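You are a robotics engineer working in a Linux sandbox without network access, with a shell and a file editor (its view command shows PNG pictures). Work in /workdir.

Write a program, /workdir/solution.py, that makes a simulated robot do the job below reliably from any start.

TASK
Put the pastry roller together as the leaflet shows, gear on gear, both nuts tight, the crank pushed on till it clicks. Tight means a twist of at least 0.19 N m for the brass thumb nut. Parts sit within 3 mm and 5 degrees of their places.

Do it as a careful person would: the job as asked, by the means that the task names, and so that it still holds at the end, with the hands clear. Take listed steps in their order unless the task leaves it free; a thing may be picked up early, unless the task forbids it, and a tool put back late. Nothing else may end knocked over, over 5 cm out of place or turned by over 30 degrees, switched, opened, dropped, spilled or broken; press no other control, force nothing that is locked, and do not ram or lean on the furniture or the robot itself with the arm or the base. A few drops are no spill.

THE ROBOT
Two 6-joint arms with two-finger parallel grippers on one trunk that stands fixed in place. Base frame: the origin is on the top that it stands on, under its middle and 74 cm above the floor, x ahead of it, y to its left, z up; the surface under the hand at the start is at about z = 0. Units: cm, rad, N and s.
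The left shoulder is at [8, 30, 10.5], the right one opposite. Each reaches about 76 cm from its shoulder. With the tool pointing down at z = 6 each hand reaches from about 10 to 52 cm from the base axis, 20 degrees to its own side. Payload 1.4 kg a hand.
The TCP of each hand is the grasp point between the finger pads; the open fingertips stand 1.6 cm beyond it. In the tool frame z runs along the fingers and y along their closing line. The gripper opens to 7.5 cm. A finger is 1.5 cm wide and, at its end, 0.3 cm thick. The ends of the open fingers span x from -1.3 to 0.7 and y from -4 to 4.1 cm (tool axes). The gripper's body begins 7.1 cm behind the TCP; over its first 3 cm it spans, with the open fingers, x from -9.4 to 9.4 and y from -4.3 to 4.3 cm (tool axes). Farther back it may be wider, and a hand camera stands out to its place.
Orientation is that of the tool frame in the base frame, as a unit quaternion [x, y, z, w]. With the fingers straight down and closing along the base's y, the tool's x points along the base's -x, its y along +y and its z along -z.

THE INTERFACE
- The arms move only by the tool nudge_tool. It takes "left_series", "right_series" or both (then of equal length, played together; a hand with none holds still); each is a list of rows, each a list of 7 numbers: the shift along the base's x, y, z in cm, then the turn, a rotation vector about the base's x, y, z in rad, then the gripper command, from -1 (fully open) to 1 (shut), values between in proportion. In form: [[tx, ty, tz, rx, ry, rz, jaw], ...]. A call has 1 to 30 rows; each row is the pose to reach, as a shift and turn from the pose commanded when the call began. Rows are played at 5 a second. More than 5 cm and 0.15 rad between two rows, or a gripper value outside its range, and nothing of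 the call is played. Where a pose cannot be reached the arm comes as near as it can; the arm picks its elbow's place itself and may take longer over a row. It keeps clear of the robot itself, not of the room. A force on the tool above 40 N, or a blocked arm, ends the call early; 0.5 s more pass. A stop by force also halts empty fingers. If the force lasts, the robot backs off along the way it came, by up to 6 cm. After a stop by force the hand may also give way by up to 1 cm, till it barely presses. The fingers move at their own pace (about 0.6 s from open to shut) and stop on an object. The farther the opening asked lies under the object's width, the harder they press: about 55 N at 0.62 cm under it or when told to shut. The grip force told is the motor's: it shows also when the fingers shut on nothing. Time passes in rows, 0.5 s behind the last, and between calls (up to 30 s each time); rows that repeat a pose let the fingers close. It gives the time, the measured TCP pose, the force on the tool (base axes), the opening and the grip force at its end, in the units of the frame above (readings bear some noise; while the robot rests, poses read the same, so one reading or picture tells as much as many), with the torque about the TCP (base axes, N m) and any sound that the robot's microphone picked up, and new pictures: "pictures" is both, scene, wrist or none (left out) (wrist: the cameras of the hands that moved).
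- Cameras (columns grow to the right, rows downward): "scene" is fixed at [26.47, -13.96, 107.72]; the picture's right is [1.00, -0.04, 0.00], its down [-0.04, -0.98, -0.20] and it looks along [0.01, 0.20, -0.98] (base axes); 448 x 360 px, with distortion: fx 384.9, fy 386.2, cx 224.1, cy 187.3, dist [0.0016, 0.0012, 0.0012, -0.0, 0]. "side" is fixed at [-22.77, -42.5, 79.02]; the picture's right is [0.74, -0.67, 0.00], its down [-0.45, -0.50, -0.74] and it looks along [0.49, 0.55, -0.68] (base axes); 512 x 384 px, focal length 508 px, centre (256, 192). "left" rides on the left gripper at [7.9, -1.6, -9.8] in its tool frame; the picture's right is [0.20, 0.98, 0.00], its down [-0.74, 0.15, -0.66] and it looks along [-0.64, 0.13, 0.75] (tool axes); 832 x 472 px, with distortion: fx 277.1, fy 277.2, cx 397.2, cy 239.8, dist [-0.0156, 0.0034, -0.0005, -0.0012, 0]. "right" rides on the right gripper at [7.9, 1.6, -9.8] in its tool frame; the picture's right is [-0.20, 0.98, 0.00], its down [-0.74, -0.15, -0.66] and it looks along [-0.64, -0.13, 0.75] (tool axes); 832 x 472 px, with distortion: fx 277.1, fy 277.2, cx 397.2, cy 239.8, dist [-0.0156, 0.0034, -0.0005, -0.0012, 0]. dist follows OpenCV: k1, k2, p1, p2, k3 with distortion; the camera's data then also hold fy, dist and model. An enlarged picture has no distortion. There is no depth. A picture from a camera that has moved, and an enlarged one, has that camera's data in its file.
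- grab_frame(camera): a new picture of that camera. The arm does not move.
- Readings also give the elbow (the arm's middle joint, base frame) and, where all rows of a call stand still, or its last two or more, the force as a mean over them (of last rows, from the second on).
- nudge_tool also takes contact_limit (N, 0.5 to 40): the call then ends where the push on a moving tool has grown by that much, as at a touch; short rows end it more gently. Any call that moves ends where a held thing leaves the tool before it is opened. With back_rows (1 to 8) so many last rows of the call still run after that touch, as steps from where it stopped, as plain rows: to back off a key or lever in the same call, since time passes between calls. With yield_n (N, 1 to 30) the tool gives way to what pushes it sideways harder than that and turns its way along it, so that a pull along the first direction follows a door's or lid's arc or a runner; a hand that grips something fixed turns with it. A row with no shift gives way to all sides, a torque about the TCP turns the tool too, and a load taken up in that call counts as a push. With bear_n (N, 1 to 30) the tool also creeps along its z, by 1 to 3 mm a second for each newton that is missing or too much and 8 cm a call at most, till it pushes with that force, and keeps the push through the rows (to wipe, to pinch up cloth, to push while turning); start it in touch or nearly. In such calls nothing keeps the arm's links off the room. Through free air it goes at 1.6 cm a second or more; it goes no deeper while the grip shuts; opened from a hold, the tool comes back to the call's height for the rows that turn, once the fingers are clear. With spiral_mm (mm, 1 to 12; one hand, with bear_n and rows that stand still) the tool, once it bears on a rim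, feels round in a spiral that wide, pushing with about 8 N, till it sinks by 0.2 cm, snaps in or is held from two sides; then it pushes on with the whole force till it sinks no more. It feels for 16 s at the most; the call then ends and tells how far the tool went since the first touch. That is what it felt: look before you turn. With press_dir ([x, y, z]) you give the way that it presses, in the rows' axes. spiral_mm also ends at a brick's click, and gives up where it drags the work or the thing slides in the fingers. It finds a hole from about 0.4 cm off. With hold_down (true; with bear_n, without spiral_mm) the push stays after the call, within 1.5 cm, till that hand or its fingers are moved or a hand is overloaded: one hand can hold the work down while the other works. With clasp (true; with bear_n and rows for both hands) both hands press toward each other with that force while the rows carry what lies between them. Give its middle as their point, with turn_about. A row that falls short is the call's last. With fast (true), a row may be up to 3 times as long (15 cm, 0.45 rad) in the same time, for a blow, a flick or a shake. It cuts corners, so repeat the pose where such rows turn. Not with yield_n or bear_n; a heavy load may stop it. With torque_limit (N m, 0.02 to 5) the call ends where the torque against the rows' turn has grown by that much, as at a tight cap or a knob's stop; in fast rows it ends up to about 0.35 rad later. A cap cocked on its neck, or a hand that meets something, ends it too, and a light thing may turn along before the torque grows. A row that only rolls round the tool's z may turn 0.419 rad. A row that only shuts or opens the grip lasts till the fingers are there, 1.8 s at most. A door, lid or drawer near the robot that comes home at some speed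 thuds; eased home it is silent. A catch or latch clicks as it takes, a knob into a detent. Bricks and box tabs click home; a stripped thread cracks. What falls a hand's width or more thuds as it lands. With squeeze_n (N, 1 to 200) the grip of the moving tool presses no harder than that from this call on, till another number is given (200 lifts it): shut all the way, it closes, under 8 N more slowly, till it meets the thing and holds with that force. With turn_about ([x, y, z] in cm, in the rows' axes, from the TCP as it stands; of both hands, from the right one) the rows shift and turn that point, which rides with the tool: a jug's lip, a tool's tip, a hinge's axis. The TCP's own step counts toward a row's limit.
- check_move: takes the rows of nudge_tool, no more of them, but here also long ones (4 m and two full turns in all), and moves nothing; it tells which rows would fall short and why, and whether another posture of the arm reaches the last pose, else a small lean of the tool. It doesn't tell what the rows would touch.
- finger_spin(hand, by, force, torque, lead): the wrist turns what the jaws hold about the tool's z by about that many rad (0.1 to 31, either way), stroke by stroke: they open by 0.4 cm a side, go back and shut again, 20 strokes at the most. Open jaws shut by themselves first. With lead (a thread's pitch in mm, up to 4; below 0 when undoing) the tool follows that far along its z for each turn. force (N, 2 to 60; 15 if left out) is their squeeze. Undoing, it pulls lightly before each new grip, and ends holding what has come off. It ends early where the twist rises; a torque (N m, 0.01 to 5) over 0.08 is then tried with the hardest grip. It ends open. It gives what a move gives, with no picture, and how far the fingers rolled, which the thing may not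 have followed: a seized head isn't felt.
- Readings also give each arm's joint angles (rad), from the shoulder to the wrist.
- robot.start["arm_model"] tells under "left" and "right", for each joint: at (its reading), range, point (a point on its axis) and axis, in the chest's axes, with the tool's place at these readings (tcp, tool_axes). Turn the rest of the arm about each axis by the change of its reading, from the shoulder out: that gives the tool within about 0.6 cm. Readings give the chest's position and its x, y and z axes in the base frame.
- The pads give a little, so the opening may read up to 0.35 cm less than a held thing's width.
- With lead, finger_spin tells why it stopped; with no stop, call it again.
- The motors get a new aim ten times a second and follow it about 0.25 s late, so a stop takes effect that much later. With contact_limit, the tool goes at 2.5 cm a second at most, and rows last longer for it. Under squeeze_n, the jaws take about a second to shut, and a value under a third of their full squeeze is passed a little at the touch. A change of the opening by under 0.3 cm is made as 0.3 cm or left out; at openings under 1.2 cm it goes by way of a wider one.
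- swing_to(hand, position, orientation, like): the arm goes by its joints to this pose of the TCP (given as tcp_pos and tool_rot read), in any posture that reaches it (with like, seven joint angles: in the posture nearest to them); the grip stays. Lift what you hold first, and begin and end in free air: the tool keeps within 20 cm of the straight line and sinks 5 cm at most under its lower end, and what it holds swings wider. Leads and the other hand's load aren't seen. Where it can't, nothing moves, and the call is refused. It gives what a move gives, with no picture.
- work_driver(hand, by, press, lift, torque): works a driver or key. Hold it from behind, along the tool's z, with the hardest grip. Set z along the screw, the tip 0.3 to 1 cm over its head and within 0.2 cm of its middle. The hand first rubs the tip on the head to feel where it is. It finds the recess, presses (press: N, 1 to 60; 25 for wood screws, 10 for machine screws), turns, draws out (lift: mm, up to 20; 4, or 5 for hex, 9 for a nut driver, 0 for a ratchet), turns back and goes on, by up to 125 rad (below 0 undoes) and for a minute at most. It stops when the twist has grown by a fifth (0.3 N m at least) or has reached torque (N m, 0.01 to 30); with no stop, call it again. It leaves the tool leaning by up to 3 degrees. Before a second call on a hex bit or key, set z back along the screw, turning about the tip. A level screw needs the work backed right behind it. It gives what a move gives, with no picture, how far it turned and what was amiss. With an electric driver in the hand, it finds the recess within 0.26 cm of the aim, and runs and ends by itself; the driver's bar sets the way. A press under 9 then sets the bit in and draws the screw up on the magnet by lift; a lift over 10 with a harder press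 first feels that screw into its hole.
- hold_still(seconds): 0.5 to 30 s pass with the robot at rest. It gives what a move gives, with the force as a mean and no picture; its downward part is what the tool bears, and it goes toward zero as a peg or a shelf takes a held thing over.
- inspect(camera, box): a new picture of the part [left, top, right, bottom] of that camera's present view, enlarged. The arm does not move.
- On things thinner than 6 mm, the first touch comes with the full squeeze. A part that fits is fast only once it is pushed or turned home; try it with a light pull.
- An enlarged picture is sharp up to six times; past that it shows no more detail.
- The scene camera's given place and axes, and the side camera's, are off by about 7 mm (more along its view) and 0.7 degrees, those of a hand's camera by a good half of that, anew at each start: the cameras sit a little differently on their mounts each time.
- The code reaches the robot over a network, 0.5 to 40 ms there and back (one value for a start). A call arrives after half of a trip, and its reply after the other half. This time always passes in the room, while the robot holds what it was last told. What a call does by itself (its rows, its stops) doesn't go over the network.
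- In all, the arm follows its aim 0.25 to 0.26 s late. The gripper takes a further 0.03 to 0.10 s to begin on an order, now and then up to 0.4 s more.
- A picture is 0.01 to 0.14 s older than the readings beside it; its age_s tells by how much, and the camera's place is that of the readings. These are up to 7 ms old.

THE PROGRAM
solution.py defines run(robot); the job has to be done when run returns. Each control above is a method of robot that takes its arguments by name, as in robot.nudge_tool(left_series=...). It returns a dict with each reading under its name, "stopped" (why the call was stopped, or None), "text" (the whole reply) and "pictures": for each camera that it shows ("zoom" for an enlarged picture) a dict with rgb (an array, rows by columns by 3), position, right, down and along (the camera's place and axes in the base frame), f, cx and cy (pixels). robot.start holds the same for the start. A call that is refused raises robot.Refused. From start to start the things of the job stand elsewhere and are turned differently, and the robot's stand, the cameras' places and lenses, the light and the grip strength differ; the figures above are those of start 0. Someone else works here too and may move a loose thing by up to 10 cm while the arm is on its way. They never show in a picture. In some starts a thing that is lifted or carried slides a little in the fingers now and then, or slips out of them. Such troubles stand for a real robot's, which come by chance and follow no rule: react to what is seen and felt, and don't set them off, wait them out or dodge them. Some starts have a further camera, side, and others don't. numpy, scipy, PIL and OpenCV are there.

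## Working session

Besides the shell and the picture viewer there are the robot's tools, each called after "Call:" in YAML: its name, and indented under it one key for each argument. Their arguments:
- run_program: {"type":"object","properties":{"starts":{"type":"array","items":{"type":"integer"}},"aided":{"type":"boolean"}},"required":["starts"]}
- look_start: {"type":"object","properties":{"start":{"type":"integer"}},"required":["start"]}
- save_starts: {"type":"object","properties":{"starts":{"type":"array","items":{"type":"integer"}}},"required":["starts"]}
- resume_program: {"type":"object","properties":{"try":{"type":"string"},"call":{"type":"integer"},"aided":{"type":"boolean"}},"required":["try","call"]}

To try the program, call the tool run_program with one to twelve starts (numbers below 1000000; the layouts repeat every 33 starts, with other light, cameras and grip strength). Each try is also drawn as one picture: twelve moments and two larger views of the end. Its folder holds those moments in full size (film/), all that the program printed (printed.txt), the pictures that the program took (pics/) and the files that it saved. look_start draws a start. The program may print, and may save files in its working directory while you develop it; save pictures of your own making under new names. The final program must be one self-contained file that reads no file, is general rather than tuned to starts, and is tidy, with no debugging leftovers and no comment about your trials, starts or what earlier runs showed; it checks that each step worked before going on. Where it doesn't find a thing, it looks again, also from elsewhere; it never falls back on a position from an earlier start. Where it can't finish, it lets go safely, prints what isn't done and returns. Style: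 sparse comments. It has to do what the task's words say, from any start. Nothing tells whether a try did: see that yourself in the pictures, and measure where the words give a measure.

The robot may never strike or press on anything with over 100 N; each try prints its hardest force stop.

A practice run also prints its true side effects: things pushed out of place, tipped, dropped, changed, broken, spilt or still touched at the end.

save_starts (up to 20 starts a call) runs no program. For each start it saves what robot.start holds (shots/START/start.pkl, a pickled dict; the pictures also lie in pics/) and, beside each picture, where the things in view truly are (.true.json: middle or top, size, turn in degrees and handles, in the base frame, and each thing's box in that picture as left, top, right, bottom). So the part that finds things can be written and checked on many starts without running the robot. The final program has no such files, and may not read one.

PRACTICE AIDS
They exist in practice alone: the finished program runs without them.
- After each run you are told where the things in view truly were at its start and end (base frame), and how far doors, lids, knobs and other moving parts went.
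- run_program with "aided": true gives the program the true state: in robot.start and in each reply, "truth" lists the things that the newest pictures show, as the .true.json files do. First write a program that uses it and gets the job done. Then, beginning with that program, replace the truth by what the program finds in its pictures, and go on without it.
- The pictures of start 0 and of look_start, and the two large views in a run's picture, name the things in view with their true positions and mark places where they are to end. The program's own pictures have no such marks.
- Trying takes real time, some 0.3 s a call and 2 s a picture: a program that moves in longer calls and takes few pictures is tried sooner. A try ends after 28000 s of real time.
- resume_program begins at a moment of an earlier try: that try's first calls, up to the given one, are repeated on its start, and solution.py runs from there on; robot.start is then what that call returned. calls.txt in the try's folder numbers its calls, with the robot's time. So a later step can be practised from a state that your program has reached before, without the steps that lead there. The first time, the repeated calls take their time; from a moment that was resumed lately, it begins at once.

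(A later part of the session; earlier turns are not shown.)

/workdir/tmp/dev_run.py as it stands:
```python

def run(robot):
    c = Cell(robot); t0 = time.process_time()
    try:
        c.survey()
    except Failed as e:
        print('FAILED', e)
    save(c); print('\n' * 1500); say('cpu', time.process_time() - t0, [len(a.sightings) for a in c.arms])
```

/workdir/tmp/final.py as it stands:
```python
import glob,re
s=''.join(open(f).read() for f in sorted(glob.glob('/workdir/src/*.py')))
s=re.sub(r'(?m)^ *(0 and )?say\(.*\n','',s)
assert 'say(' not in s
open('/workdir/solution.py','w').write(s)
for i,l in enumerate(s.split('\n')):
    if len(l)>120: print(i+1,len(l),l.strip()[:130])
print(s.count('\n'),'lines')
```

```bash
cd /workdir && ls && wc -l src/*.py && cat build.sh && tail -80 runs/039_start193/log.txt | cut -c1-220
```

```text
__pycache__
build.sh
ex.py
kin.py
m_cal.py
m_cal2.py
m_frame.py
m_frame2.py
m_kp.py
m_parts.py
m_step.py
mont.py
pics
runs
shots
solution.py
src
start0
tmp
vis0.py
   175 src/1_geometry.py
   163 src/2_model.py
   225 src/3_shapes.py
   315 src/4_vision.py
   283 src/5_arm.py
   326 src/6_cell.py
   128 src/7_frame.py
   412 src/8_parts.py
   163 src/9_fasten.py
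  2190 total
#!/bin/sh
cd /workdir
if [ "$1" = final ]; then python tmp/final.py; else cat src/*.py tmp/dev_base.py ${1:-tmp/dev_run.py} > solution.py; fi
python -m py_compile solution.py
[1017 2553s 3573] gripped 2.1 [-0.02 -0.    0.09]
[1018 2553s 3574] see_held 0.15 0.46 [-0.09 -0.01 -0.01 -0.41  0.86 -0.02] 184
[1018 2553s 3574] see_held 0.6 0.48 [-0.08 -0.03 -0.04 -0.33  0.36  0.18] 195
[1018 2553s 3574] see_held 0.6 0.49 [-0.08 -0.03 -0.04 -0.32  0.35  0.19] 195
[1019 2555s 3576] lowest [2. 2. 2. 2. 2. 2. 2. 2. 2. 2.] 0.29840643930023747
[1021 2566s 3590]     learn [ 0.1  -0.27  0.17] [  2.57  33.16 -46.88  27.13  15.14  -5.03] [0. 0. 0. 0. 0. 0.]
[1023 2566s 3592] see_held 0.09666666666666666 0.53 [ 0.01 -0.04  0.02 -0.6  -0.3   0.21] 214
[1023 2566s 3592] see_held 0.2 0.52 [ 0.01 -0.05 -0.   -0.58 -0.4   0.14] 207
[1023 2566s 3592] see_held 0.2 0.52 [ 0.01 -0.05 -0.   -0.6  -0.4   0.14] 207
[1023 2566s 3592] see_held 0.3 0.28 [-0.04 -0.19 -0.22  0.04  1.99 -1.16] 113
[1023 2566s 3592] see_held 0.3 0.35 [ 0.02 -0.39 -0.57 -0.28 -3.41  0.17] 145
[1023 2566s 3592] see_held 0.6 0.53 [ 0.01 -0.04  0.02 -0.6  -0.3   0.21] 214
[1023 2566s 3592] see_held 0.6 0.53 [ 0.01 -0.04  0.02 -0.6  -0.31  0.22] 213
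[1023 2566s 3593] see_frame [np.float64(0.11)] [-0.04 -0.34  0.   -0.06 -0.    1.12]
[1025 2566s 3595] see_held 0.18 0.55 [ 0.   -0.    0.   -0.16 -0.05  0.01] 220
[1025 2566s 3595] see_held 0.2 0.54 [ 0.   -0.01 -0.02 -0.21 -0.12 -0.06] 217
[1025 2566s 3595] see_held 0.2 0.54 [ 0.   -0.01 -0.02 -0.21 -0.13 -0.06] 217
[1025 2566s 3595] see_held 0.3 0.28 [-0.05 -0.16 -0.27  0.18  1.86 -1.31] 114
[1025 2566s 3595] see_held 0.3 0.29 [ 0.03 -0.41 -1.02  0.24 -8.88 -0.07] 108
[1025 2566s 3595] see_held 0.6 0.55 [ 0.   -0.    0.   -0.17 -0.05  0.01] 221
[1025 2566s 3596] see_held 0.6 0.55 [ 0.   -0.    0.   -0.17 -0.05  0.  ] 220
[1025 2566s 3596] see_frame [np.float64(0.18)] [-0.41  0.22 -0.01  0.12 -0.05  0.31]
[1025 2566s 3596] PRINT Mishap: the frame is not where it was.
[1026 2566s 3597]    ALL 
[1026 2566s 3597] saved mishap
[1029 2575s 3606] rezero right [ 0.02 -0.15 -0.38] [  0.04   7.92 -21.89   8.97  12.11  -3.93]
[1034 2590s 3625] see_frame [np.float64(0.51)] [-0.01  0.   -0.08  0.18 -0.04  0.23]
[1036 2598s 3634] rezero left [-0.07 -0.03  0.11] [-3.92  3.59  0.82 -0.61  3.58 -1.83]
[1037 2601s 3637] rezero right [-0.17  0.05  0.28] [ 12.25  -6.55  18.88 -17.62 -12.86  16.97]
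[1039 2612s 3650]     learn [ 0.14 -0.29  0.15] [  0.97   0.26  12.11 -16.47  16.43  -1.44] [0. 0. 0. 0. 0. 0.]
[1040 2612s 3651] see_held 0.1 0.46 [-0.   -0.    0.01  0.32  0.41 -0.15] 184
[1040 2612s 3651] see_held 0.2 0.46 [-0.   -0.    0.    0.27  0.34 -0.12] 182
[1040 2612s 3651] see_held 0.2 0.46 [-0.   -0.    0.01  0.28  0.43 -0.16] 183
[1040 2612s 3652] see_held 0.3 0.46 [-0.   -0.    0.01  0.27  0.39 -0.15] 182
[1040 2612s 3652] see_held 0.3 0.41 [ 0.01 -0.04 -0.07  0.05 -1.08  0.52] 165
[1040 2612s 3652] see_held 0.6 0.46 [-0.   -0.    0.01  0.33  0.45 -0.16] 184
[1040 2612s 3652] see_held 0.6 0.26 [ 0.1  -0.04 -0.12 -0.53 -6.02  0.76] 100
[1041 2618s 3658] laid [0.05 0.04 0.33]
[1048 2637s 3676] found crank [(array([38.63,  9.15,  1.13]), array([-0.,  0.,  1.]), 1.36)]
[1053 2653s 3691] found crank [(array([38.72,  9.07,  0.93]), array([-0.,  0.,  1.]), 1.3)]
[1053 2653s 3692] FETCH crank right [5.04 4.4  0.94] [-0.34  0.   -0.94] [60.  0.  0.] False
[1056 2668s 3703] confirm crank 0.45 0.77 [ 0.39  0.73 -0.15 -0.   -0.    0.  ]
[1057 2672s 3706]     learn [0.12 0.05 0.47] [ -2.9    4.84  13.69 -11.34  11.33  -1.01] [0. 0. 0. 0. 0. 0.]
[1058 2676s 3708]     learn [-0.08 -0.14  0.17] [ -0.27   0.25   8.87 -15.93   4.71   3.14] [-2.32  3.87 10.95 -9.07  9.06 -0.81]
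[1059 2679s 3710]     learn [ 0.04 -0.02 -0.04] [ 0.19  0.76 -2.45  3.09  2.21 -0.81] [ -2.45   4.    15.39 -17.04  11.42   0.76]
[1060 2680s 3712] gripped 2.1 [-0.07 -0.11 -0.05]
[1061 2680s 3712] see_held 0.15 0.4 [ 0.19 -0.06 -0.01 -0.7  -1.65  0.64] 159
[1061 2680s 3712] see_held 0.6 0.4 [ 0.2  -0.06 -0.01 -0.72 -1.74  0.66] 160
[1061 2680s 3712] see_held 0.6 0.4 [ 0.2  -0.06 -0.01 -0.72 -1.75  0.66] 160
[1062 2682s 3715] lowest [2. 2. 2. 2. 2. 2. 2. 2. 2. 2.] 0.44953275541653825
[1064 2691s 3727]     learn [ 0.16 -0.16  0.09] [  3.3   20.88 -27.3   22.93  12.15 -10.24] [0. 0. 0. 0. 0. 0.]
[1066 2691s 3729] see_held 0.09666666666666666 0.46 [ 0.01  0.02  0.08 -1.11  1.35 -0.68] 181
[1066 2691s 3729] see_held 0.2 0.47 [ 0.    0.02  0.08 -1.16  1.48 -0.81] 183
[1066 2691s 3729] see_held 0.2 0.36 [-0.04 -0.12 -0.13 -0.42  1.85 -0.31] 141
[1066 2691s 3729] see_held 0.3 0.22 [ 0.25 -0.72 -1.14  0.04 -6.38  1.93] 93
[1066 2691s 3729] see_held 0.3 0.19 [ 0.08 -0.58 -0.96 -0.12 -4.94  0.37] 84
[1066 2691s 3729] see_held 0.6 0.46 [ 0.01  0.02  0.09 -1.1   1.54 -0.73] 184
[1066 2691s 3729] see_held 0.6 0.46 [ 0.01  0.02  0.09 -1.09  1.54 -0.73] 183
[1066 2691s 3729] see_frame [np.float64(0.06)] [ 0.06 -0.23 -0.02 -0.03 -0.09  0.91]
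[1068 2691s 3731] see_held 0.18 0.49 [ 0.    0.   -0.   -0.38 -0.11 -0.04] 196
[1068 2691s 3732] see_held 0.2 0.32 [ 0.   -0.14 -0.36 -0.32 -3.02  0.19] 126
[1068 2691s 3732] see_held 0.2 0.49 [-0.    0.   -0.01 -0.44 -0.11 -0.13] 194
[1068 2691s 3732] see_held 0.3 0.16 [ 0.04 -0.56 -1.    0.06 -8.71  0.27] 60
[1068 2691s 3732] see_held 0.3 0.17 [ 0.04 -0.55 -0.97  0.14 -8.71  0.28] 63
[1068 2691s 3732] see_held 0.6 0.49 [ 0.    0.   -0.   -0.39 -0.11 -0.05] 197
[1068 2691s 3732] see_held 0.6 0.49 [ 0.    0.   -0.   -0.39 -0.12 -0.04] 196
[1068 2691s 3732] see_frame [np.float64(0.18)] [-0.5   0.12 -0.06  0.24 -0.27 -1.62]
[1068 2691s 3732] PRINT Mishap: the frame is not where it was.
[1068 2691s 3732] PRINT Stopped: too many mishaps. Not mounted: crank.
[1071 2698s 3738] rezero left [ 0.09 -0.05 -0.02] [ 5.34  0.87 -1.86  1.75 -3.21  5.38]
[1074 2706s 3747] rezero right [ 0.09  0.07 -0.32] [ -0.16   7.53 -26.08  28.01   5.27 -16.09]
[1076 2715s 3757]     learn [ 0.04 -0.16  0.63] [ -0.2   10.19  10.13 -14.71  10.55   7.68] [0. 0. 0. 0. 0. 0.]
[1077 2715s 3757] see_held 0.1 0.47 [ 0.01 -0.02  0.    0.17  0.27  0.09] 187
[1077 2715s 3757] see_held 0.2 0.42 [ 0.02 -0.05 -0.06  0.05 -0.77  0.54] 169
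[1077 2715s 3758] see_held 0.2 0.47 [ 0.01 -0.02 -0.    0.13  0.27  0.07] 186
[1077 2715s 3758] see_held 0.3 0.47 [ 0.01 -0.02 -0.    0.12  0.28  0.04] 187
[1077 2715s 3758] see_held 0.3 0.41 [ 0.03 -0.06 -0.08 -0.06 -1.49  0.9 ] 164
[1077 2715s 3758] see_held 0.6 0.41 [ 0.03 -0.06 -0.08  0.03 -1.49  0.94] 165
[1077 2715s 3758] see_held 0.6 0.27 [ 0.11 -0.07 -0.15 -0.1  -6.26  1.61] 114
[1078 2720s 3763] laid [-0.06 -0.07  0.22]
```

```bash
cd /workdir && cat src/8_parts.py
```

```text
# ---------------------------------------------------------- choosing grips

def ease(arm, part, tools, away, opening):
    """How freely the open hand gets to each tool pose from a shift away; -inf where it can't."""
    shape, tools = tools.shape[:-2], tools.reshape(-1, 4, 4)
    _, firsts, copies = np.unique(tools.round(2) + 0.0, axis=0, return_index=True, return_inverse=True)
    q = arm.joints_for(np.array([np.eye(4), shift(away)])[:, None] @ tools[firsts])
    slack = np.minimum.reduce([arm.leeway(q), q[..., 2] + 1.05, 1.25 - np.abs(q[..., 4])]).min(0)
    gaps, least = np.where(slack > 0.075 * arm.cell.caution, 0.6, -1), 0.25 * arm.cell.caution - 0.175
    for postures in q:
        good = gaps > least
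        if good.any():
            gaps[good] = np.minimum(gaps[good], arm.gaps(postures[good], min(opening, 7.5), [part], False, 0.7, True))
    scores = 2 * np.minimum(slack, 0.25) + np.minimum(0.5 * gaps, 5 * gaps) + np.abs(tools[firsts, 2, 2])
    return np.where(gaps > least, scores, -np.inf)[copies].reshape(shape)


def lying_ease(cell, part, poses):
    """By pose, then arm and grip."""
    tools = poses[:, None] @ part.kind.grips
    return np.hstack([ease(arm, part, tools, 4 * Z, part.kind.width + cell.spare) for arm in cell.arms])


def righting_ease(cell, part, poses):
    """By pose, then arm and pinch; far more for pinches that come from nearer the part's top."""
    kind, scores = part.kind, np.empty((len(poses), 2, len(part.kind.pinches)))
    for (i, arm), span in itertools.product(enumerate(cell.arms), set(kind.spans)):
        tools = poses[:, None] @ kind.pinches[kind.spans == span]
        scores[:, i, kind.spans == span] = ease(arm, part, tools, 4 * Z, span + cell.spare)
    return (scores - 10 * kind.pinches[:, 2, 2]).reshape(len(poses), -1)


def seat_ease(cell, part, seat, grips):
    """By twin, then arm and grip; less where the camera would have a poor view of the seat's mouth."""
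    tools, out = seat.pose @ part.kind.twins[:, None] @ grips, cell.frame.pose[:3, :3] @ seat.out
    mouth, away, scores = seat.pose[:3, 3] + (seat.depth + 0.4) * seat.out, (seat.depth - seat.release + 0.5) * out, []
    for arm in cell.arms:
        eyes = (tools @ arm.mount)[..., :3, 3] + seat.depth * seat.out
        poor = 1.5 * cell.assembly.hides(mouth, eyes, 0.25) + 0.7 * np.maximum(0, 4 - cell.assembly.distance(eyes))
        released = shift(seat.release * out) @ cell.frame.pose @ tools
        scores.append(ease(arm, part, released, away, part.kind.width + 0.7) - poor)
    return np.hstack(scores)


def free_spots(cell, part, count, rests):
    """Poses in which a part can be laid in a tray or on the table between the trays, and a bonus for room."""
    random, sides = np.random.default_rng(0), [thing.centre[1] for thing in cell.trays + [cell.frame]]
    poses = flat(*random.uniform((10, min(sides) - 12, 0), (45, max(sides) + 12, 2 * np.pi), (6000, 3)).T)
    poses = poses @ np.array(rests)[random.integers(len(rests), size=len(poses))]
    points = apply(poses, thinned(part.model.points, 50))
    in_tray = np.any([tray.covers(points, -1.8).all(1) for tray in cell.trays], 0)
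    on_table = ~np.any([tray.covers(points, 1.5).any(1) for tray in cell.trays], 0)
    on_table &= (poses[:, 1, 3] > min(sides)) & (poses[:, 1, 3] < max(sides))
    poses[in_tray, 2, 3] += TRAY_FLOOR
    poses = poses[in_tray | on_table][:6 * count]
    room = clearance([(part.model, poses)], cell.things([part, *cell.trays]) + cell.pegs, 3, floor=False)
    bonus = 0.2 * room - 0.05 * np.maximum(0, 20 - norm(poses[:, :2, 3]))
    return poses[room > 1.2][:count], bonus[room > 1.2][:count, None]


def plan(cell, seat, parts):
    """A part for a seat, the arm and grip, and either its twin in the seat or a spot from which it can get there."""
    taking = np.vstack([lying_ease(cell, part, part.pose[None]) for part in parts])
    part = parts[taking.max(1).argmax()]
    seating = seat_ease(cell, part, seat, part.kind.grips)
    worth, spot = np.where(seating > seating.max() - 1.2, seating, -np.inf).max(0), None
    if not np.isfinite(taking + worth).any():
        spots, bonus = free_spots(cell, part, 200, part.kind.rests)
        laying = lying_ease(cell, part, spots) + bonus
        for _ in range(3):
            onward = (laying + (laying + worth).max(1, keepdims=True)) / 3
            worth = onward.max(0)
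            if np.isfinite(taking + worth).any():
                spot = spots[onward[:, np.argmax(taking.max(0) + worth)].argmax()]
                break
        else:
            part.lost, part.awkward, cell.caution = True, cell.caution < 0.6, cell.caution / 2
            raise Failed(f'no hand can bring the {part.kind.name} to its place')
    best = np.argmax(taking.max(0) + worth)
    arm, grip = divmod(best, len(part.kind.grips))
    twin = part.kind.twins[seating[:, best].argmax()]
    return parts[taking[:, best].argmax()], cell.arms[arm], part.kind.grips[grip], twin, spot


# ------------------------------------------------------- taking and laying

# Ways in which a part may lie off in the fingers: sunk, slide, swing, and the share of edges that settles it
OFF_CENTRE = 0, 0.6, 8, 0.33
SLIPS = (0.25, 0.2, 4, 0.6), (0.7, 0.3, 4, 0.55), OFF_CENTRE, (0, 0.9, 30, 0)


def see_held(cell, arm, doubt, picture=None, slips=SLIPS, least=0.2):
    """Whether the part can be made out in the fingers, about as thought or slid; if so, its grip is refined."""
    part, expected, M = arm.held, arm.tool @ arm.grip, inv(arm.grip)
    picture = picture or arm.look(apply(expected, part.model.points), 1.5)
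    picture.blockers, best, most = cell.things(), 0.0, 12
    for sunk, slide, swing, enough in ((0, doubt, 15 * doubt, 0.58), *slips):
        prior = shift(0, 0, -sunk) @ expected
        spread = spread_of((slide, 0.05, slide), np.array([0.8, swing, 0.8]) * DEG, M[:3, 3] + M[:3, 2], M[:3, :3])
        starts = [capture([picture], part.model, prior, spread, blur, 300) for blur in (0.1, 0.3) if slide > doubt]
        for T in starts or [prior]:
            T, _, found = fit([picture], part.model, T, spread, max(0.1, 1.5 * doubt), prior)
            swung = norm(twist(inv(expected) @ T)[3:])  # a flat face fits as well when mirrored far round
            matches = found * len(picture.visible(part.model, T)[0]) / min(1 + 4 * swung ** 2, 1.7)
            say('see_held', slide, round(found, 2), twist(inv(expected) @ T) * [1, 1, 1, 57, 57, 57], round(matches))
            if found > 1.12 * best and matches > 1.12 * most:
                best, most, part.pose = found, matches, T
        if best > max(enough, least):
            break
    if best > least:
        arm.grip = inv(arm.tool) @ part.pose
    return best > least


def seize(arm, part, grip, width):
    """Closes the open fingers round a part, and tells whether they hold it."""
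    opened = arm.width
    arm.jaws(0)
    say('gripped', arm.opening, arm.miss())
    if abs(arm.opening + 0.1 - width) > 0.3:
        arm.jaws(opened)
        return False
    arm.held, arm.grip, arm.hold_width, arm.trim = part, inv(arm.tool) @ part.pose, arm.opening, np.zeros(6)
    arm.grip[1, 3] -= (arm.grip @ grip)[1, 3]
    return True


def pick(cell, arm, part, grip, width):
    cell.other(arm).park()
    arm.width, arm.trim = min(7.5, width + cell.spare), np.zeros(6)
    arm.travel(arm.nearest(shift(0, 0, 4) @ part.pose @ grip))
    if not cell.confirm(part, [arm.look(part.points, 1.5)]):
        raise Failed(f'the {part.kind.name} is not where it was')
    if arm.width < width + 1.2:
        arm.reach(shift(0, 0, 2) @ part.pose @ grip, 0.1)
    arm.reach(part.pose @ grip, 0.15)
    part.lost = True
    if norm(arm.miss()) > 0.6:
        raise Failed(f'the hand did not get down to the {part.kind.name}')
    if not seize(arm, part, grip, width):
        raise Failed(f'the fingers did not close on the {part.kind.name}')
    plain = part.model.radius < 4 and not part.tipped and cell.caution == 1
    if not see_held(cell, arm, 0.15, slips=[OFF_CENTRE], least=0.44 if plain else 0.2):
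        cell.caution *= 0.9
        let_go(arm, cell.spare, 5 * Z)
        raise Failed(f'the {part.kind.name} cannot be made out in the fingers')
    part.lost = False
    arm.line(shift(0, 0, 4) @ arm.tool)


def let_go(arm, spare, away):
    arm.release()
    arm.jaws(arm.hold_width + 0.08 + spare)
    arm.trim = np.zeros(6)
    arm.line(shift(away) @ arm.pose_at(arm.goal), 1.2)


def lay_down(cell, arm, spot, sure=True):
    """Unless it is sure to stay as laid, the part has to be found anew."""
    part = arm.held
    arm.travel(arm.nearest(shift(0, 0, 4) @ spot @ inv(arm.grip)), settle=True)
    arm.learn(0.8)
    seen = see_held(cell, arm, 0.1)
    arm.line(shift(0, 0, -0.2) @ spot @ inv(arm.grip), 0.6, settle=True)
    say('laid', arm.miss())
    let_go(arm, cell.spare, 5 * Z)
    part.pose, part.lost = spot, not (seen and sure)


def on_edge(part, spots, grip):
    """The spots, tilted a little where that spares the hand a steep lean; let go there, the part drops into place."""
    along, centre = (spots @ inv(grip))[:, :3, 2], shift(part.model.centre)
    tilt = np.clip(np.arccos(np.clip(-along[:, 2], -1, 1)) - 36 * DEG, 0, 15 * DEG)
    tilted = spots @ centre
    tilted[:, :3, :3] = rot(unit(np.cross(along, -Z)) * tilt[:, None]) @ tilted[:, :3, :3]
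    return spots @ inv(resting(part.model, spots)) @ resting(part.model, tilted @ inv(centre))


def put_aside(cell, arm):
    """Lays the held part down upright, or else so that it can be taken from nearer its top."""
    part = arm.held
    sides = [T for T in part.kind.falls if T[2, 2] < 0.5]
    as_held = [resting(part.model, turn(Y, np.pi) @ pose(arm.grip[:3, :3]))]
    for rests in filter(len, (part.kind.rests, sides, as_held)):
        spots, bonus = free_spots(cell, part, 500, rests)
        tilted = on_edge(part, spots, arm.grip) if len(part.kind.falls) else spots
        scores = ease(arm, part, tilted @ inv(arm.grip), 4 * Z, arm.hold_width + cell.spare) + bonus[:, 0]
        best = [i for i in np.argsort(-scores)[:120] if np.isfinite(scores[i])]
        if best and rests is sides:
            scores[best] += righting_ease(cell, part, spots[best]).max(1).clip(-50)
        if best:
            return lay_down(cell, arm, tilted[max(best, key=scores.__getitem__)], sure=False)
    raise Failed(f'there is no place to lay the {part.kind.name}')


def set_straight(cell, part):
    """Takes a part that is tipped or hemmed in by any pinch, until it stands upright with room about it."""
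    for attempt in itertools.count():
        if not (part.kind.falls and (part.tipped or part.awkward)):
            return
        part.awkward = False
        scores = righting_ease(cell, part, part.pose[None])[0]
        if attempt == 5 or not np.isfinite(scores).any():
            part.lost, cell.caution = True, cell.caution / 2
            raise Failed(f'the {part.kind.name} could not be set straight')
        arm, best = divmod(scores.argmax(), len(part.kind.pinches))
        say('RIGHT', part.kind.name, arm, part.pose[2, :3], part.kind.pinches[best][:3, 2], part.kind.spans[best], (part.pose @ part.kind.pinches[best])[:3, 2])
        pick(cell, cell.arms[arm], part, part.kind.pinches[best], part.kind.spans[best])
        put_aside(cell, cell.arms[arm])
        cell.find_lost()


def fetch(cell, seat):
    """Takes a part for a seat in a grip that fits there, laying it down for a new grip if need be."""
    parts = [part for part in cell.parts if part.kind is seat.kind and part.seat is None]
    for _ in range(5):
        cell.find_lost()
        for part in parts:
            set_straight(cell, part)
        part, arm, grip, twin, spot = plan(cell, seat, parts)
        say('FETCH', part.kind.name, arm.side, grip[:3, 3], grip[:3, 2], rotvec(twin[:3, :3]) / DEG, spot is not None and (spot[:2, 3], heading(spot) / DEG))
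        pick(cell, arm, part, grip, part.kind.width)
        if spot is None:
            return Fitting(cell, arm, seat, twin)
        lay_down(cell, arm, spot)
    raise Failed(f'the {seat.kind.name} could not be taken')


# ------------------------------------------------------------ fitting parts

class Fitting:
    """Bringing the part in an arm's fingers into its seat."""

    def __init__(self, cell, arm, seat, twin):
        self.cell, self.arm, self.seat, self.part, self.landmark = cell, arm, seat, arm.held, cell.assembly
        scores = seat_ease(cell, arm.held, seat, inv(arm.grip)[None])[:, cell.arms.index(arm)]
        self.twin = arm.held.kind.twins[scores.argmax()] if np.isfinite(scores).any() else twin

    @property
    def place(self):
        return self.cell.frame.pose @ self.seat.pose

    @property
    def outward(self):
        return self.place[:3, :3] @ self.seat.out

    def tool(self, out):
        """The tool pose that holds the part so many cm out of its seat."""
        return self.place @ shift(np.multiply.outer(out, self.seat.out)) @ self.twin @ inv(self.arm.grip)

    def offset(self):
        return (inv(self.place) @ self.arm.tool @ self.arm.grip)[:3, 3]

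    def out(self):
        return self.offset() @ self.seat.out

    def push(self, force):
        """What to add to the aims to push the part inward."""
        return self.arm.yielding(self.arm.goal, self.place[:3, 3], -force * self.outward)

    def see(self, doubt):
        """Measures the held part and the frame about its seat in one picture."""
        cell, arm, seat, part = self.cell, self.arm, self.seat, self.part
        mouth = shift((seat.depth - 1) * self.outward) @ self.place
        picture = arm.look(np.vstack(apply(np.array([mouth, arm.tool @ arm.grip]), part.model.points)), 1 + 12 * doubt)
        if not see_held(cell, arm, 0.03 + doubt / 6, picture if doubt < 0.1 else None):
            raise Failed(f'the {part.kind.name} cannot be made out in the fingers')
        centre = (inv(cell.frame.pose) @ mouth)[:3, 3]
        level = flat(*mouth[:2, 3], heading(mouth), FEET) @ shift(-centre * [1, 1, 0])
        spread = spread_of((doubt, doubt, 0.02), np.array([0.25, 0.25, 4 * doubt]) * DEG, centre)
        T, found = cell.fit_frame([picture], level, spread, 1.5 * doubt, [part])
        if found > 0.25:
            cell.place_frame(T)
        return found > 0.25

    def lowest(self):
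        """How deep the fingers can go with the part and still open."""
        outs = np.linspace(0, self.seat.release + 0.7 * (self.seat.release > 0), 10)
        q = self.arm.joints_for(self.tool(outs))
        gaps = np.where(self.arm.leeway(q) > 0, self.arm.gaps(q, self.part.kind.width + 0.7, load=False), -1)
        say('lowest', gaps, self.arm.leeway(q).min())
        if gaps.max() < -0.15:
            raise Failed(f'the {self.part.kind.name} sits badly in the fingers')
        return outs[np.argmax(gaps >= min(0.15, gaps.max()))]

    def feel_round(self, T, radius):
        """Circles about a tool pose with a light push."""
        angles = 0.1 * radius * np.sin(np.arange(13) * np.pi / 3)
        waggle = self.place @ turn(self.seat.out, angles) @ inv(self.place)
        circle = shift(radius * np.vstack([spokes(self.outward, 12), 0 * Z])) @ waggle @ T
        self.arm.play(self.arm.nearest(circle), self.push(1 if self.seat.out is Z else 4))

    def sink(self, out, enough, step, aside=np.eye(4)):
        """Aims the part at so many cm out and tells whether it got in far enough; if need be, it feels round."""
        self.arm.line(aside @ self.tool(out), step)
        for radius in (0.25, 0.5, 0.8):
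            say('after', self.offset(), self.arm.reading['force'])
            if self.out() < enough:
                break
            self.feel_round(aside @ self.tool(out), radius)
        return self.out() < enough

    def caught(self):
        """Whether the seat holds the part from all sides."""
        places, T = [], self.arm.pose_at(self.arm.goal)
        for aside in 0.9 * spokes(self.outward, 3):
            self.arm.line(shift(aside) @ T)
            places.append(self.offset())
        self.arm.line(T, settle=True)
        say('caught', norm(places - np.mean(places, 0)).mean(), np.array(places).ravel())
        return norm(places - np.mean(places, 0)).mean() < 0.35

    def enter(self):
        """Lines the part up by sight and brings it into the mouth of its seat."""
        arm, depth = self.arm, self.seat.depth
        self.lowest()
        arm.travel(arm.nearest(self.tool(depth + self.seat.wait)), settle=True)
        arm.learn(0.8)
        if not (self.see(0.4) or self.see(0.9)):
            raise Failed('the frame is not where it was')
        across = unit(np.cross(self.outward, self.part.centre - arm.camera[:3, 3]))
        along = np.cross(self.outward, across)
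        for aside in shift(0.25 * np.array([0 * Z, 0 * Z, along, -along, across, -across])):
            self.lowest()
            arm.reach(self.tool(depth + 0.4), 0.3)
            self.see(0.08)
            arm.reach(aside @ self.tool(depth + 0.3))
            say('before', self.offset())
            if self.sink(depth - 0.8, depth - 0.45, 0.3, aside) and (self.part.model is not NUT or self.caught()):
                return
            arm.line(self.tool(depth + 0.8))
            self.see(0.25)
        raise Failed(f'the {self.part.kind.name} did not go in')

    def lower(self):
        """Whether the part slides down its seat as far as the fingers can follow."""
        seat = self.seat
        if self.part.model is PRESSURE and self.out() > seat.depth - 0.7:  # its flange may lie on the roller's end
            self.feel_round(self.tool(seat.depth - 0.8), 0.25)
            say('felt', self.offset())
        *stages, last = np.linspace(seat.depth - 0.8, self.lowest(), int((seat.depth - seat.release) / 2.7) + 2)[1:]
        say('seated', last)
        return (all(self.sink(out, out + 0.7, 0.7) for out in stages)
                and self.sink(last - 0.2, last + 0.25 + 0.5 * seat.release, 0.7))

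    def leave(self, spare, height):
        let_go(self.arm, spare, height * Z)
        self.cell.join(self.part, self.seat.pose @ self.twin)

    def gauge(self):
        """How far the part is seen to stand out of its seat; None if it is not there."""
        cell, seat, part, frame = self.cell, self.seat, self.part, self.cell.frame.pose
        picture = self.arm.look(apply(self.place, part.model.points), 4)
        picture.blockers = cell.things([cell.frame, *cell.mounted]) + [(part.model, part.pose)]
        spread = spread_of(0.25, (0.3 * DEG, 0.3 * DEG, DEG), seat.pose[:3, 3])
        seen = fit([picture], self.landmark, frame, spread, 0.35)[0]
        picture.blockers = [(model, seen @ inv(frame) @ T) for model, T in cell.things([part])]
        poses = seen @ seat.pose @ part.kind.twins
        home = poses[merit([picture], part.model, poses, 0.4).argmax()]
        spread = spread_of(0.06 + 0.4 * seat.out, (2 + 3 * seat.out) * DEG)
        starts = home, capture([picture], part.model, home, spread, 0.25, 200)
        T, found = best_fit([picture], part.model, starts, spread, 0.15, home)
        say('gauge', part.kind.name, round(found, 2), twist(inv(home) @ T) * [1, 1, 1, 57, 57, 57], (inv(self.place) @ seen @ seat.pose)[:3, 3])
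        out = (inv(home) @ T)[:3, 3] @ seat.out
        return out if found > 0.35 and out > -0.4 else None

    def reach_in(self, out, spare):
        """Brings the empty fingers, so much wider than the part, to where they would hold it so many cm out."""
        self.arm.width = self.part.kind.width + spare
        self.arm.travel(self.arm.nearest(self.tool(self.seat.depth + 3)), settle=True)
        self.arm.learn(0.8)
        self.arm.line(self.tool(max(out, self.seat.release)), settle=True)

    def take_back(self, out):
        """Draws the part out again, if the fingers find it about so many cm out of its seat."""
        arm, part, above = self.arm, self.part, self.tool(self.seat.depth + 3)
        self.reach_in(out, 1.1)
        part.pose = self.tool(out) @ arm.grip
        if seize(arm, part, inv(arm.grip), part.kind.width):
            self.cell.join(part, None)
            part.lost = False
        arm.line(above, 0.7)

    def check(self, allowed):
        """Sees that the part is home: looks again if in doubt, presses it down if proud, or else draws it out."""
        arm, part, seen = self.arm, self.part, []
        for attempt in range(6):
            if (out := self.gauge()) is not None:
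                if out < allowed:
                    return
                seen.append(out)
            if out is not None and attempt % 2 and self.seat.out is Z:
                self.reach_in(0, -0.9)
                arm.line(self.tool(self.seat.depth + 3))
            else:
                arm.face(thinned(part.points, 20), 12, 24, 0.3)
        if not seen:
            self.cell.join(part, None)
            part.lost = True
        if part.model not in (NUT, CRANK):
            self.take_back(min(seen, default=self.seat.release))
        raise Failed(f'the {part.kind.name} is not in its place')

    def set_in(self):
        for _ in range(3):
            self.enter()
            if self.lower():
                return self.leave(0.7, max(2.5, self.seat.depth - self.out() + 2))
            self.arm.line(self.tool(self.seat.depth + 1), 0.7)
        raise Failed(f'the {self.part.kind.name} stuck on its way in')
```

```bash
cd /workdir && cat src/9_fasten.py src/7_frame.py
```

```text
# ----------------------------------------------------------- nuts and crank

NUT_HOLD = shift(0, 0, 0.25) @ KINDS['nut'].grips[0]
SEATED_TWIST, TIGHT_TWIST = 0.17, 0.45  # N m as read, with the wrist's own friction


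def swing(arm, T):
    """The yaws of the longest clockwise stroke about a nut's seat."""
    yaws = np.arange(360, -360, -4) * DEG
    good = arm.leeway(arm.joints_for(T @ turn(Z, yaws) @ NUT_HOLD)) > 0.05
    runs = [list(run) for reached, run in itertools.groupby(range(len(yaws)), good.__getitem__) if reached]
    run = max(runs, key=len, default=[])
    if len(run) < 10:
        raise Failed('the hand cannot turn the nut')
    return np.linspace(yaws[run[0]], yaws[run[-1]], len(run) // 5 + 2)


def draw_tight(arm, T, yaws):
    """Turns a seated nut with the full grip until the twist is well over what is asked."""
    arm.jaws(0)
    yaw, felt = yaws[0], [0, 0]
    while yaw > yaws[-1] + 0.2 and arm.opening > 2:
        yaw -= np.clip(0.5 * (TIGHT_TWIST - felt[-1]), 0.03, 0.2)
        arm.play(arm.nearest(T @ turn(Z, yaw) @ NUT_HOLD), lead=False)
        felt.append(arm.reading['wrist_torque'][2])
        say('tight', (yaws[0] - yaw) / DEG, arm.reading['wrist_torque'], arm.opening)
        if np.mean(felt[-2:]) > TIGHT_TWIST:
            return True
    return False


def set_on_stud(fitting):
    fitting.enter()
    fitting.arm.line(fitting.tool(fitting.seat.release - 0.3), 0.5)
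    say('on stud', fitting.offset())
    fitting.leave(1.1, 2.5)


def tighten(fitting):
    """Runs a nut down with a grip that slips when it seats, and draws it tight."""
    T, width, arm = fitting.place, fitting.part.kind.width, fitting.arm
    yaws = swing(arm, T)
    back, forth = (arm.nearest(T @ shift(0, 0, z) @ turn(Z, yaws) @ NUT_HOLD) for z in (0, -0.15))
    arm.width = width + 1.1
    arm.travel(arm.nearest(shift(0, 0, 2.5) @ arm.pose_at(back[0])))
    arm.line(arm.pose_at(back[0]), settle=True)
    arm.learn(0.8)
    seated, empty, tight = False, 0, False
    for stroke in range(1, 46):
        if (seated or stroke % 3 == 0) and (fitting.gauge() or 0) < (0.3 if seated else 0.01 * stroke):
            tight = draw_tight(arm, T, yaws)
        else:
            arm.width = width - 0.35
            arm.play([arm.goal, *forth[1:]], fast=True)
            say('stroke', stroke, arm.reading['wrist_torque'], arm.reading['finger_force'], arm.opening, arm.miss(), (arm.goal - arm.q)[5])
        empty = empty + 1 if arm.opening < width - 0.3 else 0
        seated = empty > 0 or arm.reading['wrist_torque'][2] > SEATED_TWIST
        if tight or empty > 1:
            break
        arm.width = width + 1.1
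        arm.play([arm.goal, *back[np.argmin(norm(back - arm.goal))::-1]], fast=True)
    arm.jaws(width + 1.1)
    arm.line(shift(0, 0, 3) @ arm.tool)
    if not tight:
        raise Failed('the nut did not get tight')


def push_on(fitting):
    """Pushes the crank along its axle, harder step by step, until it clicks."""
    arm, cell = fitting.arm, fitting.cell
    fitting.enter()
    cell.sounds = ''
    arm.line(fitting.tool(0), 0.3)
    for force in range(4, 37, 4):
        arm.play([arm.goal] * 2, fitting.push(force), lead=False)
        say('push', force, fitting.offset(), arm.reading['force'], arm.opening)
        clicked = 'snap' in cell.sounds or 'click' in cell.sounds
        if clicked or fitting.out() < -2.5:
            break
    arm.play([arm.goal] * 2)
    if not clicked:
        arm.line(fitting.tool(fitting.seat.depth + 1), 0.5)
        raise Failed('the crank did not click')
    fitting.leave(1.2, 4)


# ------------------------------------------------------------------ the job

def withdraw(arm):
    """Takes a hand straight up, out of whatever it was doing."""
    arm.trim = np.zeros(6)
    arm.play(arm.q)
    if not arm.held and (arm.opening < 2 or arm.reading['finger_force'] > 2):
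        arm.jaws(max(2, arm.opening + 1.1))
    arm.line(shift(0, 0, np.clip(21 - arm.tool[2, 3], 0, 10)) @ arm.tool, 1.5)
    arm.rezero()


def recover(cell):
    """Frees the hands after a mishap and finds out anew where things are."""
    for arm in cell.arms:
        if norm(arm.goal - arm.parked) > 0.1:
            withdraw(arm)
    cell.find_frame()
    for arm in cell.arms:
        arm.park()
        arm.rezero()
    for arm in cell.arms:
        if arm.held:
            put_aside(cell, arm)


def persist(cell, step, attempts, remedy=None):
    """Carries out a step, anew after each mishap."""
    for attempt in range(attempts):
        try:
            if attempt and remedy:
                remedy(cell)
            return step()
        except MISHAPS as trouble:
            print(f'Mishap: {trouble}.')
    raise Failed('too many mishaps')


def mount(cell, seat):
    name, fitting, cell.caution = seat.kind.name, None, 1.0
    insert, allowed = {'nut': (set_on_stud, seat.depth), 'crank': (push_on, 0.45)}.get(name, (Fitting.set_in, 0.3))

    def step():
        nonlocal fitting
        if fitting is None or fitting.part.seat is None:
            fitting = fetch(cell, seat)
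            insert(fitting)
        fitting.check(allowed)
        if name == 'nut':
            tighten(fitting)
            cell.find_frame()

    persist(cell, step, 10, recover)


def run(robot):
    cell, left = Cell(robot), list(SEATS)
    try:
        persist(cell, cell.survey, 4)
        persist(cell, lambda: move_frame(cell), 4, recover)
        while left:
            mount(cell, left[0])
            left.pop(0)
        print('The pastry roller is put together.')
    except Failed as trouble:
        print(f'Stopped: {trouble}. Not mounted: {", ".join(seat.kind.name for seat in left)}.')
    for arm in cell.arms:
        try:
            if left:
                withdraw(arm)
            if arm.held:
                put_aside(cell, arm)
            arm.park()
        except MISHAPS as trouble:
            print(f'The {arm.side} hand stays where it is: {trouble}.')


# -------------------------------------------------------- moving the frame
# Lifted a little by one cheek, the frame turns on its far edge or slides lengthwise, like a wheelbarrow.

RIM = np.array([p for p in itertools.product(np.linspace(-10.5, 10.5, 8), np.linspace(-7, 7, 6), [0])
                if abs(p[0]) > 10 or abs(p[1]) > 6])
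STUDS = np.array([(-CHEEK, STUD, 0), (CHEEK, STUD, 0)])
MOVES = [(side, shift(-10.5 * side, 0, 0) @ flat(way, 0, angle * DEG) @ shift(10.5 * side, 0, 0))
         for side in (-1, 1) for way, angle in ((2, 0), (-2, 0), (0, 6), (0, -6))]
CHEEK_GRIPS, OVER_CHEEK = grips((0, 180), (0.1, 8.6), (-15, 0, 15)), shift(0, 0, 5.3)


def handy(cell, T, slack):
    """Whether the frame stands where one arm reaches well over both studs, with room for the crank."""
    crank = apply(T, np.array([(17, SLOT, 0)]))[0]
    return not askew(T) and norm(crank) > 18 - slack and crank[0] < 38 + slack and any(
        np.abs(norm(apply(T, STUDS)[:, :2] - arm.stand[:2, 3]) - 26.5).max() < slack for arm in cell.arms)


def frame_route(cell):
    """The moves, as (number, pose after it), that bring the frame to a handy place."""
    spots = grid((-10, 80), (-90, 90), 0.5)
    spots = np.c_[spots, np.full(len(spots), 0.3)]
    room = np.min([model.distance(apply(inv(T), spots)) for model, T in cell.things([cell.frame])
                   + [(ARM_LINKS[0], arm.stand) for arm in cell.arms]], 0).reshape(180, 360)
    stands = np.array([arm.stand[:2, 3] for arm in cell.arms])

    def gap(T):
        return room[tuple(np.round(2 * apply(T, RIM)[:, :2] + (20, 180)).astype(int).T)].min()

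    least, tie = min(gap(cell.frame.pose) - 0.3, 1), itertools.count()
    queue, seen = [(0, next(tie), [(-9, levelled(cell.frame.pose))])], set()
    while queue:
        cost, _, route = heapq.heappop(queue)
        last, T = route[-1]
        key = last // 4, round(T[0, 3] / 1.5), round(T[1, 3] / 1.5), round(heading(T) / (6 * DEG))
        if key in seen:
            continue
        seen.add(key)
        if len(route) > 1 and handy(cell, T, 3) and gap(T) > 1.5:
            return route[1:]
        for number, (side, move) in enumerate(MOVES):
            cheek = apply(np.array([T, T @ move]), np.array([(side * CHEEK, SLOT, 0)]))[..., :2]
            if np.all(np.abs(norm(cheek - stands) - 28) < 12, 0).any() and (free := gap(T @ move)) > least:
                price = 1 + 2 * (number != last) + 8 * (number // 4 != last // 4) + 4 * max(0, 2.8 - free) ** 2
                heapq.heappush(queue, (cost + price, next(tie), route + [(number, T @ move)]))
    raise Failed('there is no room to move the frame')


def walk_frame(cell, arm, route):
    """Follows a route with the frame in the hand, adding as much force as its friction turns out to need."""
    grip, extra = inv(cell.frame.pose) @ arm.tool, np.zeros(6)
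    height, width = FEET + grip[2, 3], arm.opening

    def pull(T, force):
        nonlocal extra
        q = arm.nearest(T)
        before, extra = extra, arm.yielding(q, T[:3, 3], force)
        arm.play(np.linspace(arm.goal, q, 6)[1:], np.linspace(before, extra, 6)[1:], lead=False)
        0 and say('walk', force, -arm.miss(), rotvec(T[:3, :3] @ arm.tool[:3, :3].T) / DEG, arm.reading['force'], arm.opening)
        return -arm.miss() * [1, 1, 0]

    pull(shift(0, 0, 0.6) @ arm.tool, 12 * Z)
    for (number, T), (previous, _) in zip(route, [(None, None)] + route):
        target = shift(0, 0, 0.6) @ T @ grip
        if number != previous:
            force = 12 * Z + (7 if number % 4 < 2 else 2) * unit((target - arm.tool)[:3, 3] * [1, 1, 0])
        for _ in range(6):
            miss = pull(target, force)
            force = force + 1.3 * miss
            if norm(miss) < 1 or abs(arm.opening - width) > 0.12:
                break
        if norm(miss) > 1.5 or abs(arm.opening - width) > 0.12:
            break
    for _ in range(2):
        pull(shift(0, 0, height - arm.tool[2, 3]) @ arm.tool, 0 * Z)
    yaw = wrap(heading(arm.tool[:, 1:]) - heading(grip[:, 1:]))
    cell.place_frame(flat(*(arm.tool[:3, 3] - rot(yaw * Z) @ grip[:3, 3])[:2], yaw, FEET))


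def frame_grip(cell, side, poses, missed):
    """The arm and the grip on a cheek that take the frame through most of the poses, and through how many."""
    choices = []
    for arm, grip in itertools.product(cell.arms, shift(side * CHEEK, SLOT, 0) @ CHEEK_GRIPS):
        q, above = arm.joints_for(poses @ grip), arm.joints_for(OVER_CHEEK @ poses[0] @ grip)
        count = np.argmin(np.r_[(arm.leeway(q) > 0.1) & (arm.gaps(q, 7.5, [cell.frame]) > 1), False])
        if count > 1 and arm.gaps(q[:1], 7.5)[0] > 0.15:
            worth = count + np.minimum(arm.leeway(q[:count]), 0.3).min() - 0.4 * norm(grip[:2, 2])
            doubt = max(0, -arm.leeway(above)) + missed.count((arm, grip.tolist()))
            choices.append((worth - 10 * doubt, arm, grip, count))
    if not choices:
        raise Failed('no hand can take hold of the frame')
    return max(choices, key=lambda choice: choice[0])[1:]


def move_frame(cell):
    missed = []
    for _ in range(16):
        if handy(cell, cell.frame.pose, 5):
            return
        route = frame_route(cell)
        say('route', [n for n, _ in route], route[-1][1][:2, 3], heading(route[-1][1]) / DEG)
        side = MOVES[route[0][0]][0]
        route = list(itertools.takewhile(lambda step: MOVES[step[0]][0] == side, route))
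        for arm in cell.arms:
            arm.park()
        arm, grip, count = frame_grip(cell, side, np.array([cell.frame.pose] + [T for _, T in route]), missed)
        say('frame grip', arm.side, count, len(route), grip[:3, 3], grip[:3, 0])
        arm.width, arm.trim = 7.5, np.zeros(6)
        arm.travel(arm.nearest(shift(0, 0, 8.5) @ cell.frame.pose @ grip), settle=True)
        if not cell.see_frame([arm.look(cell.frame.points, 2)]):
            cell.find_frame()
            continue
        arm.reach(OVER_CHEEK @ cell.frame.pose @ grip, 0.1)
        arm.line(cell.frame.pose @ grip)
        say('down', arm.miss())
        if norm(arm.miss()) < 0.8:
            arm.jaws(0)
            walk_frame(cell, arm, route[:count - 1])
            arm.jaws(7.5)
        else:
            missed.append((arm, grip.tolist()))
        arm.line(shift(0, 0, 8.5) @ arm.tool, 1.5)
        if not cell.see_frame([arm.look(cell.frame.points, 2)]):
            cell.find_frame()
        say('frame', cell.frame.pose[:2, 3], heading(cell.frame.pose) / DEG)
    raise Failed('the frame could not be brought within reach')
```

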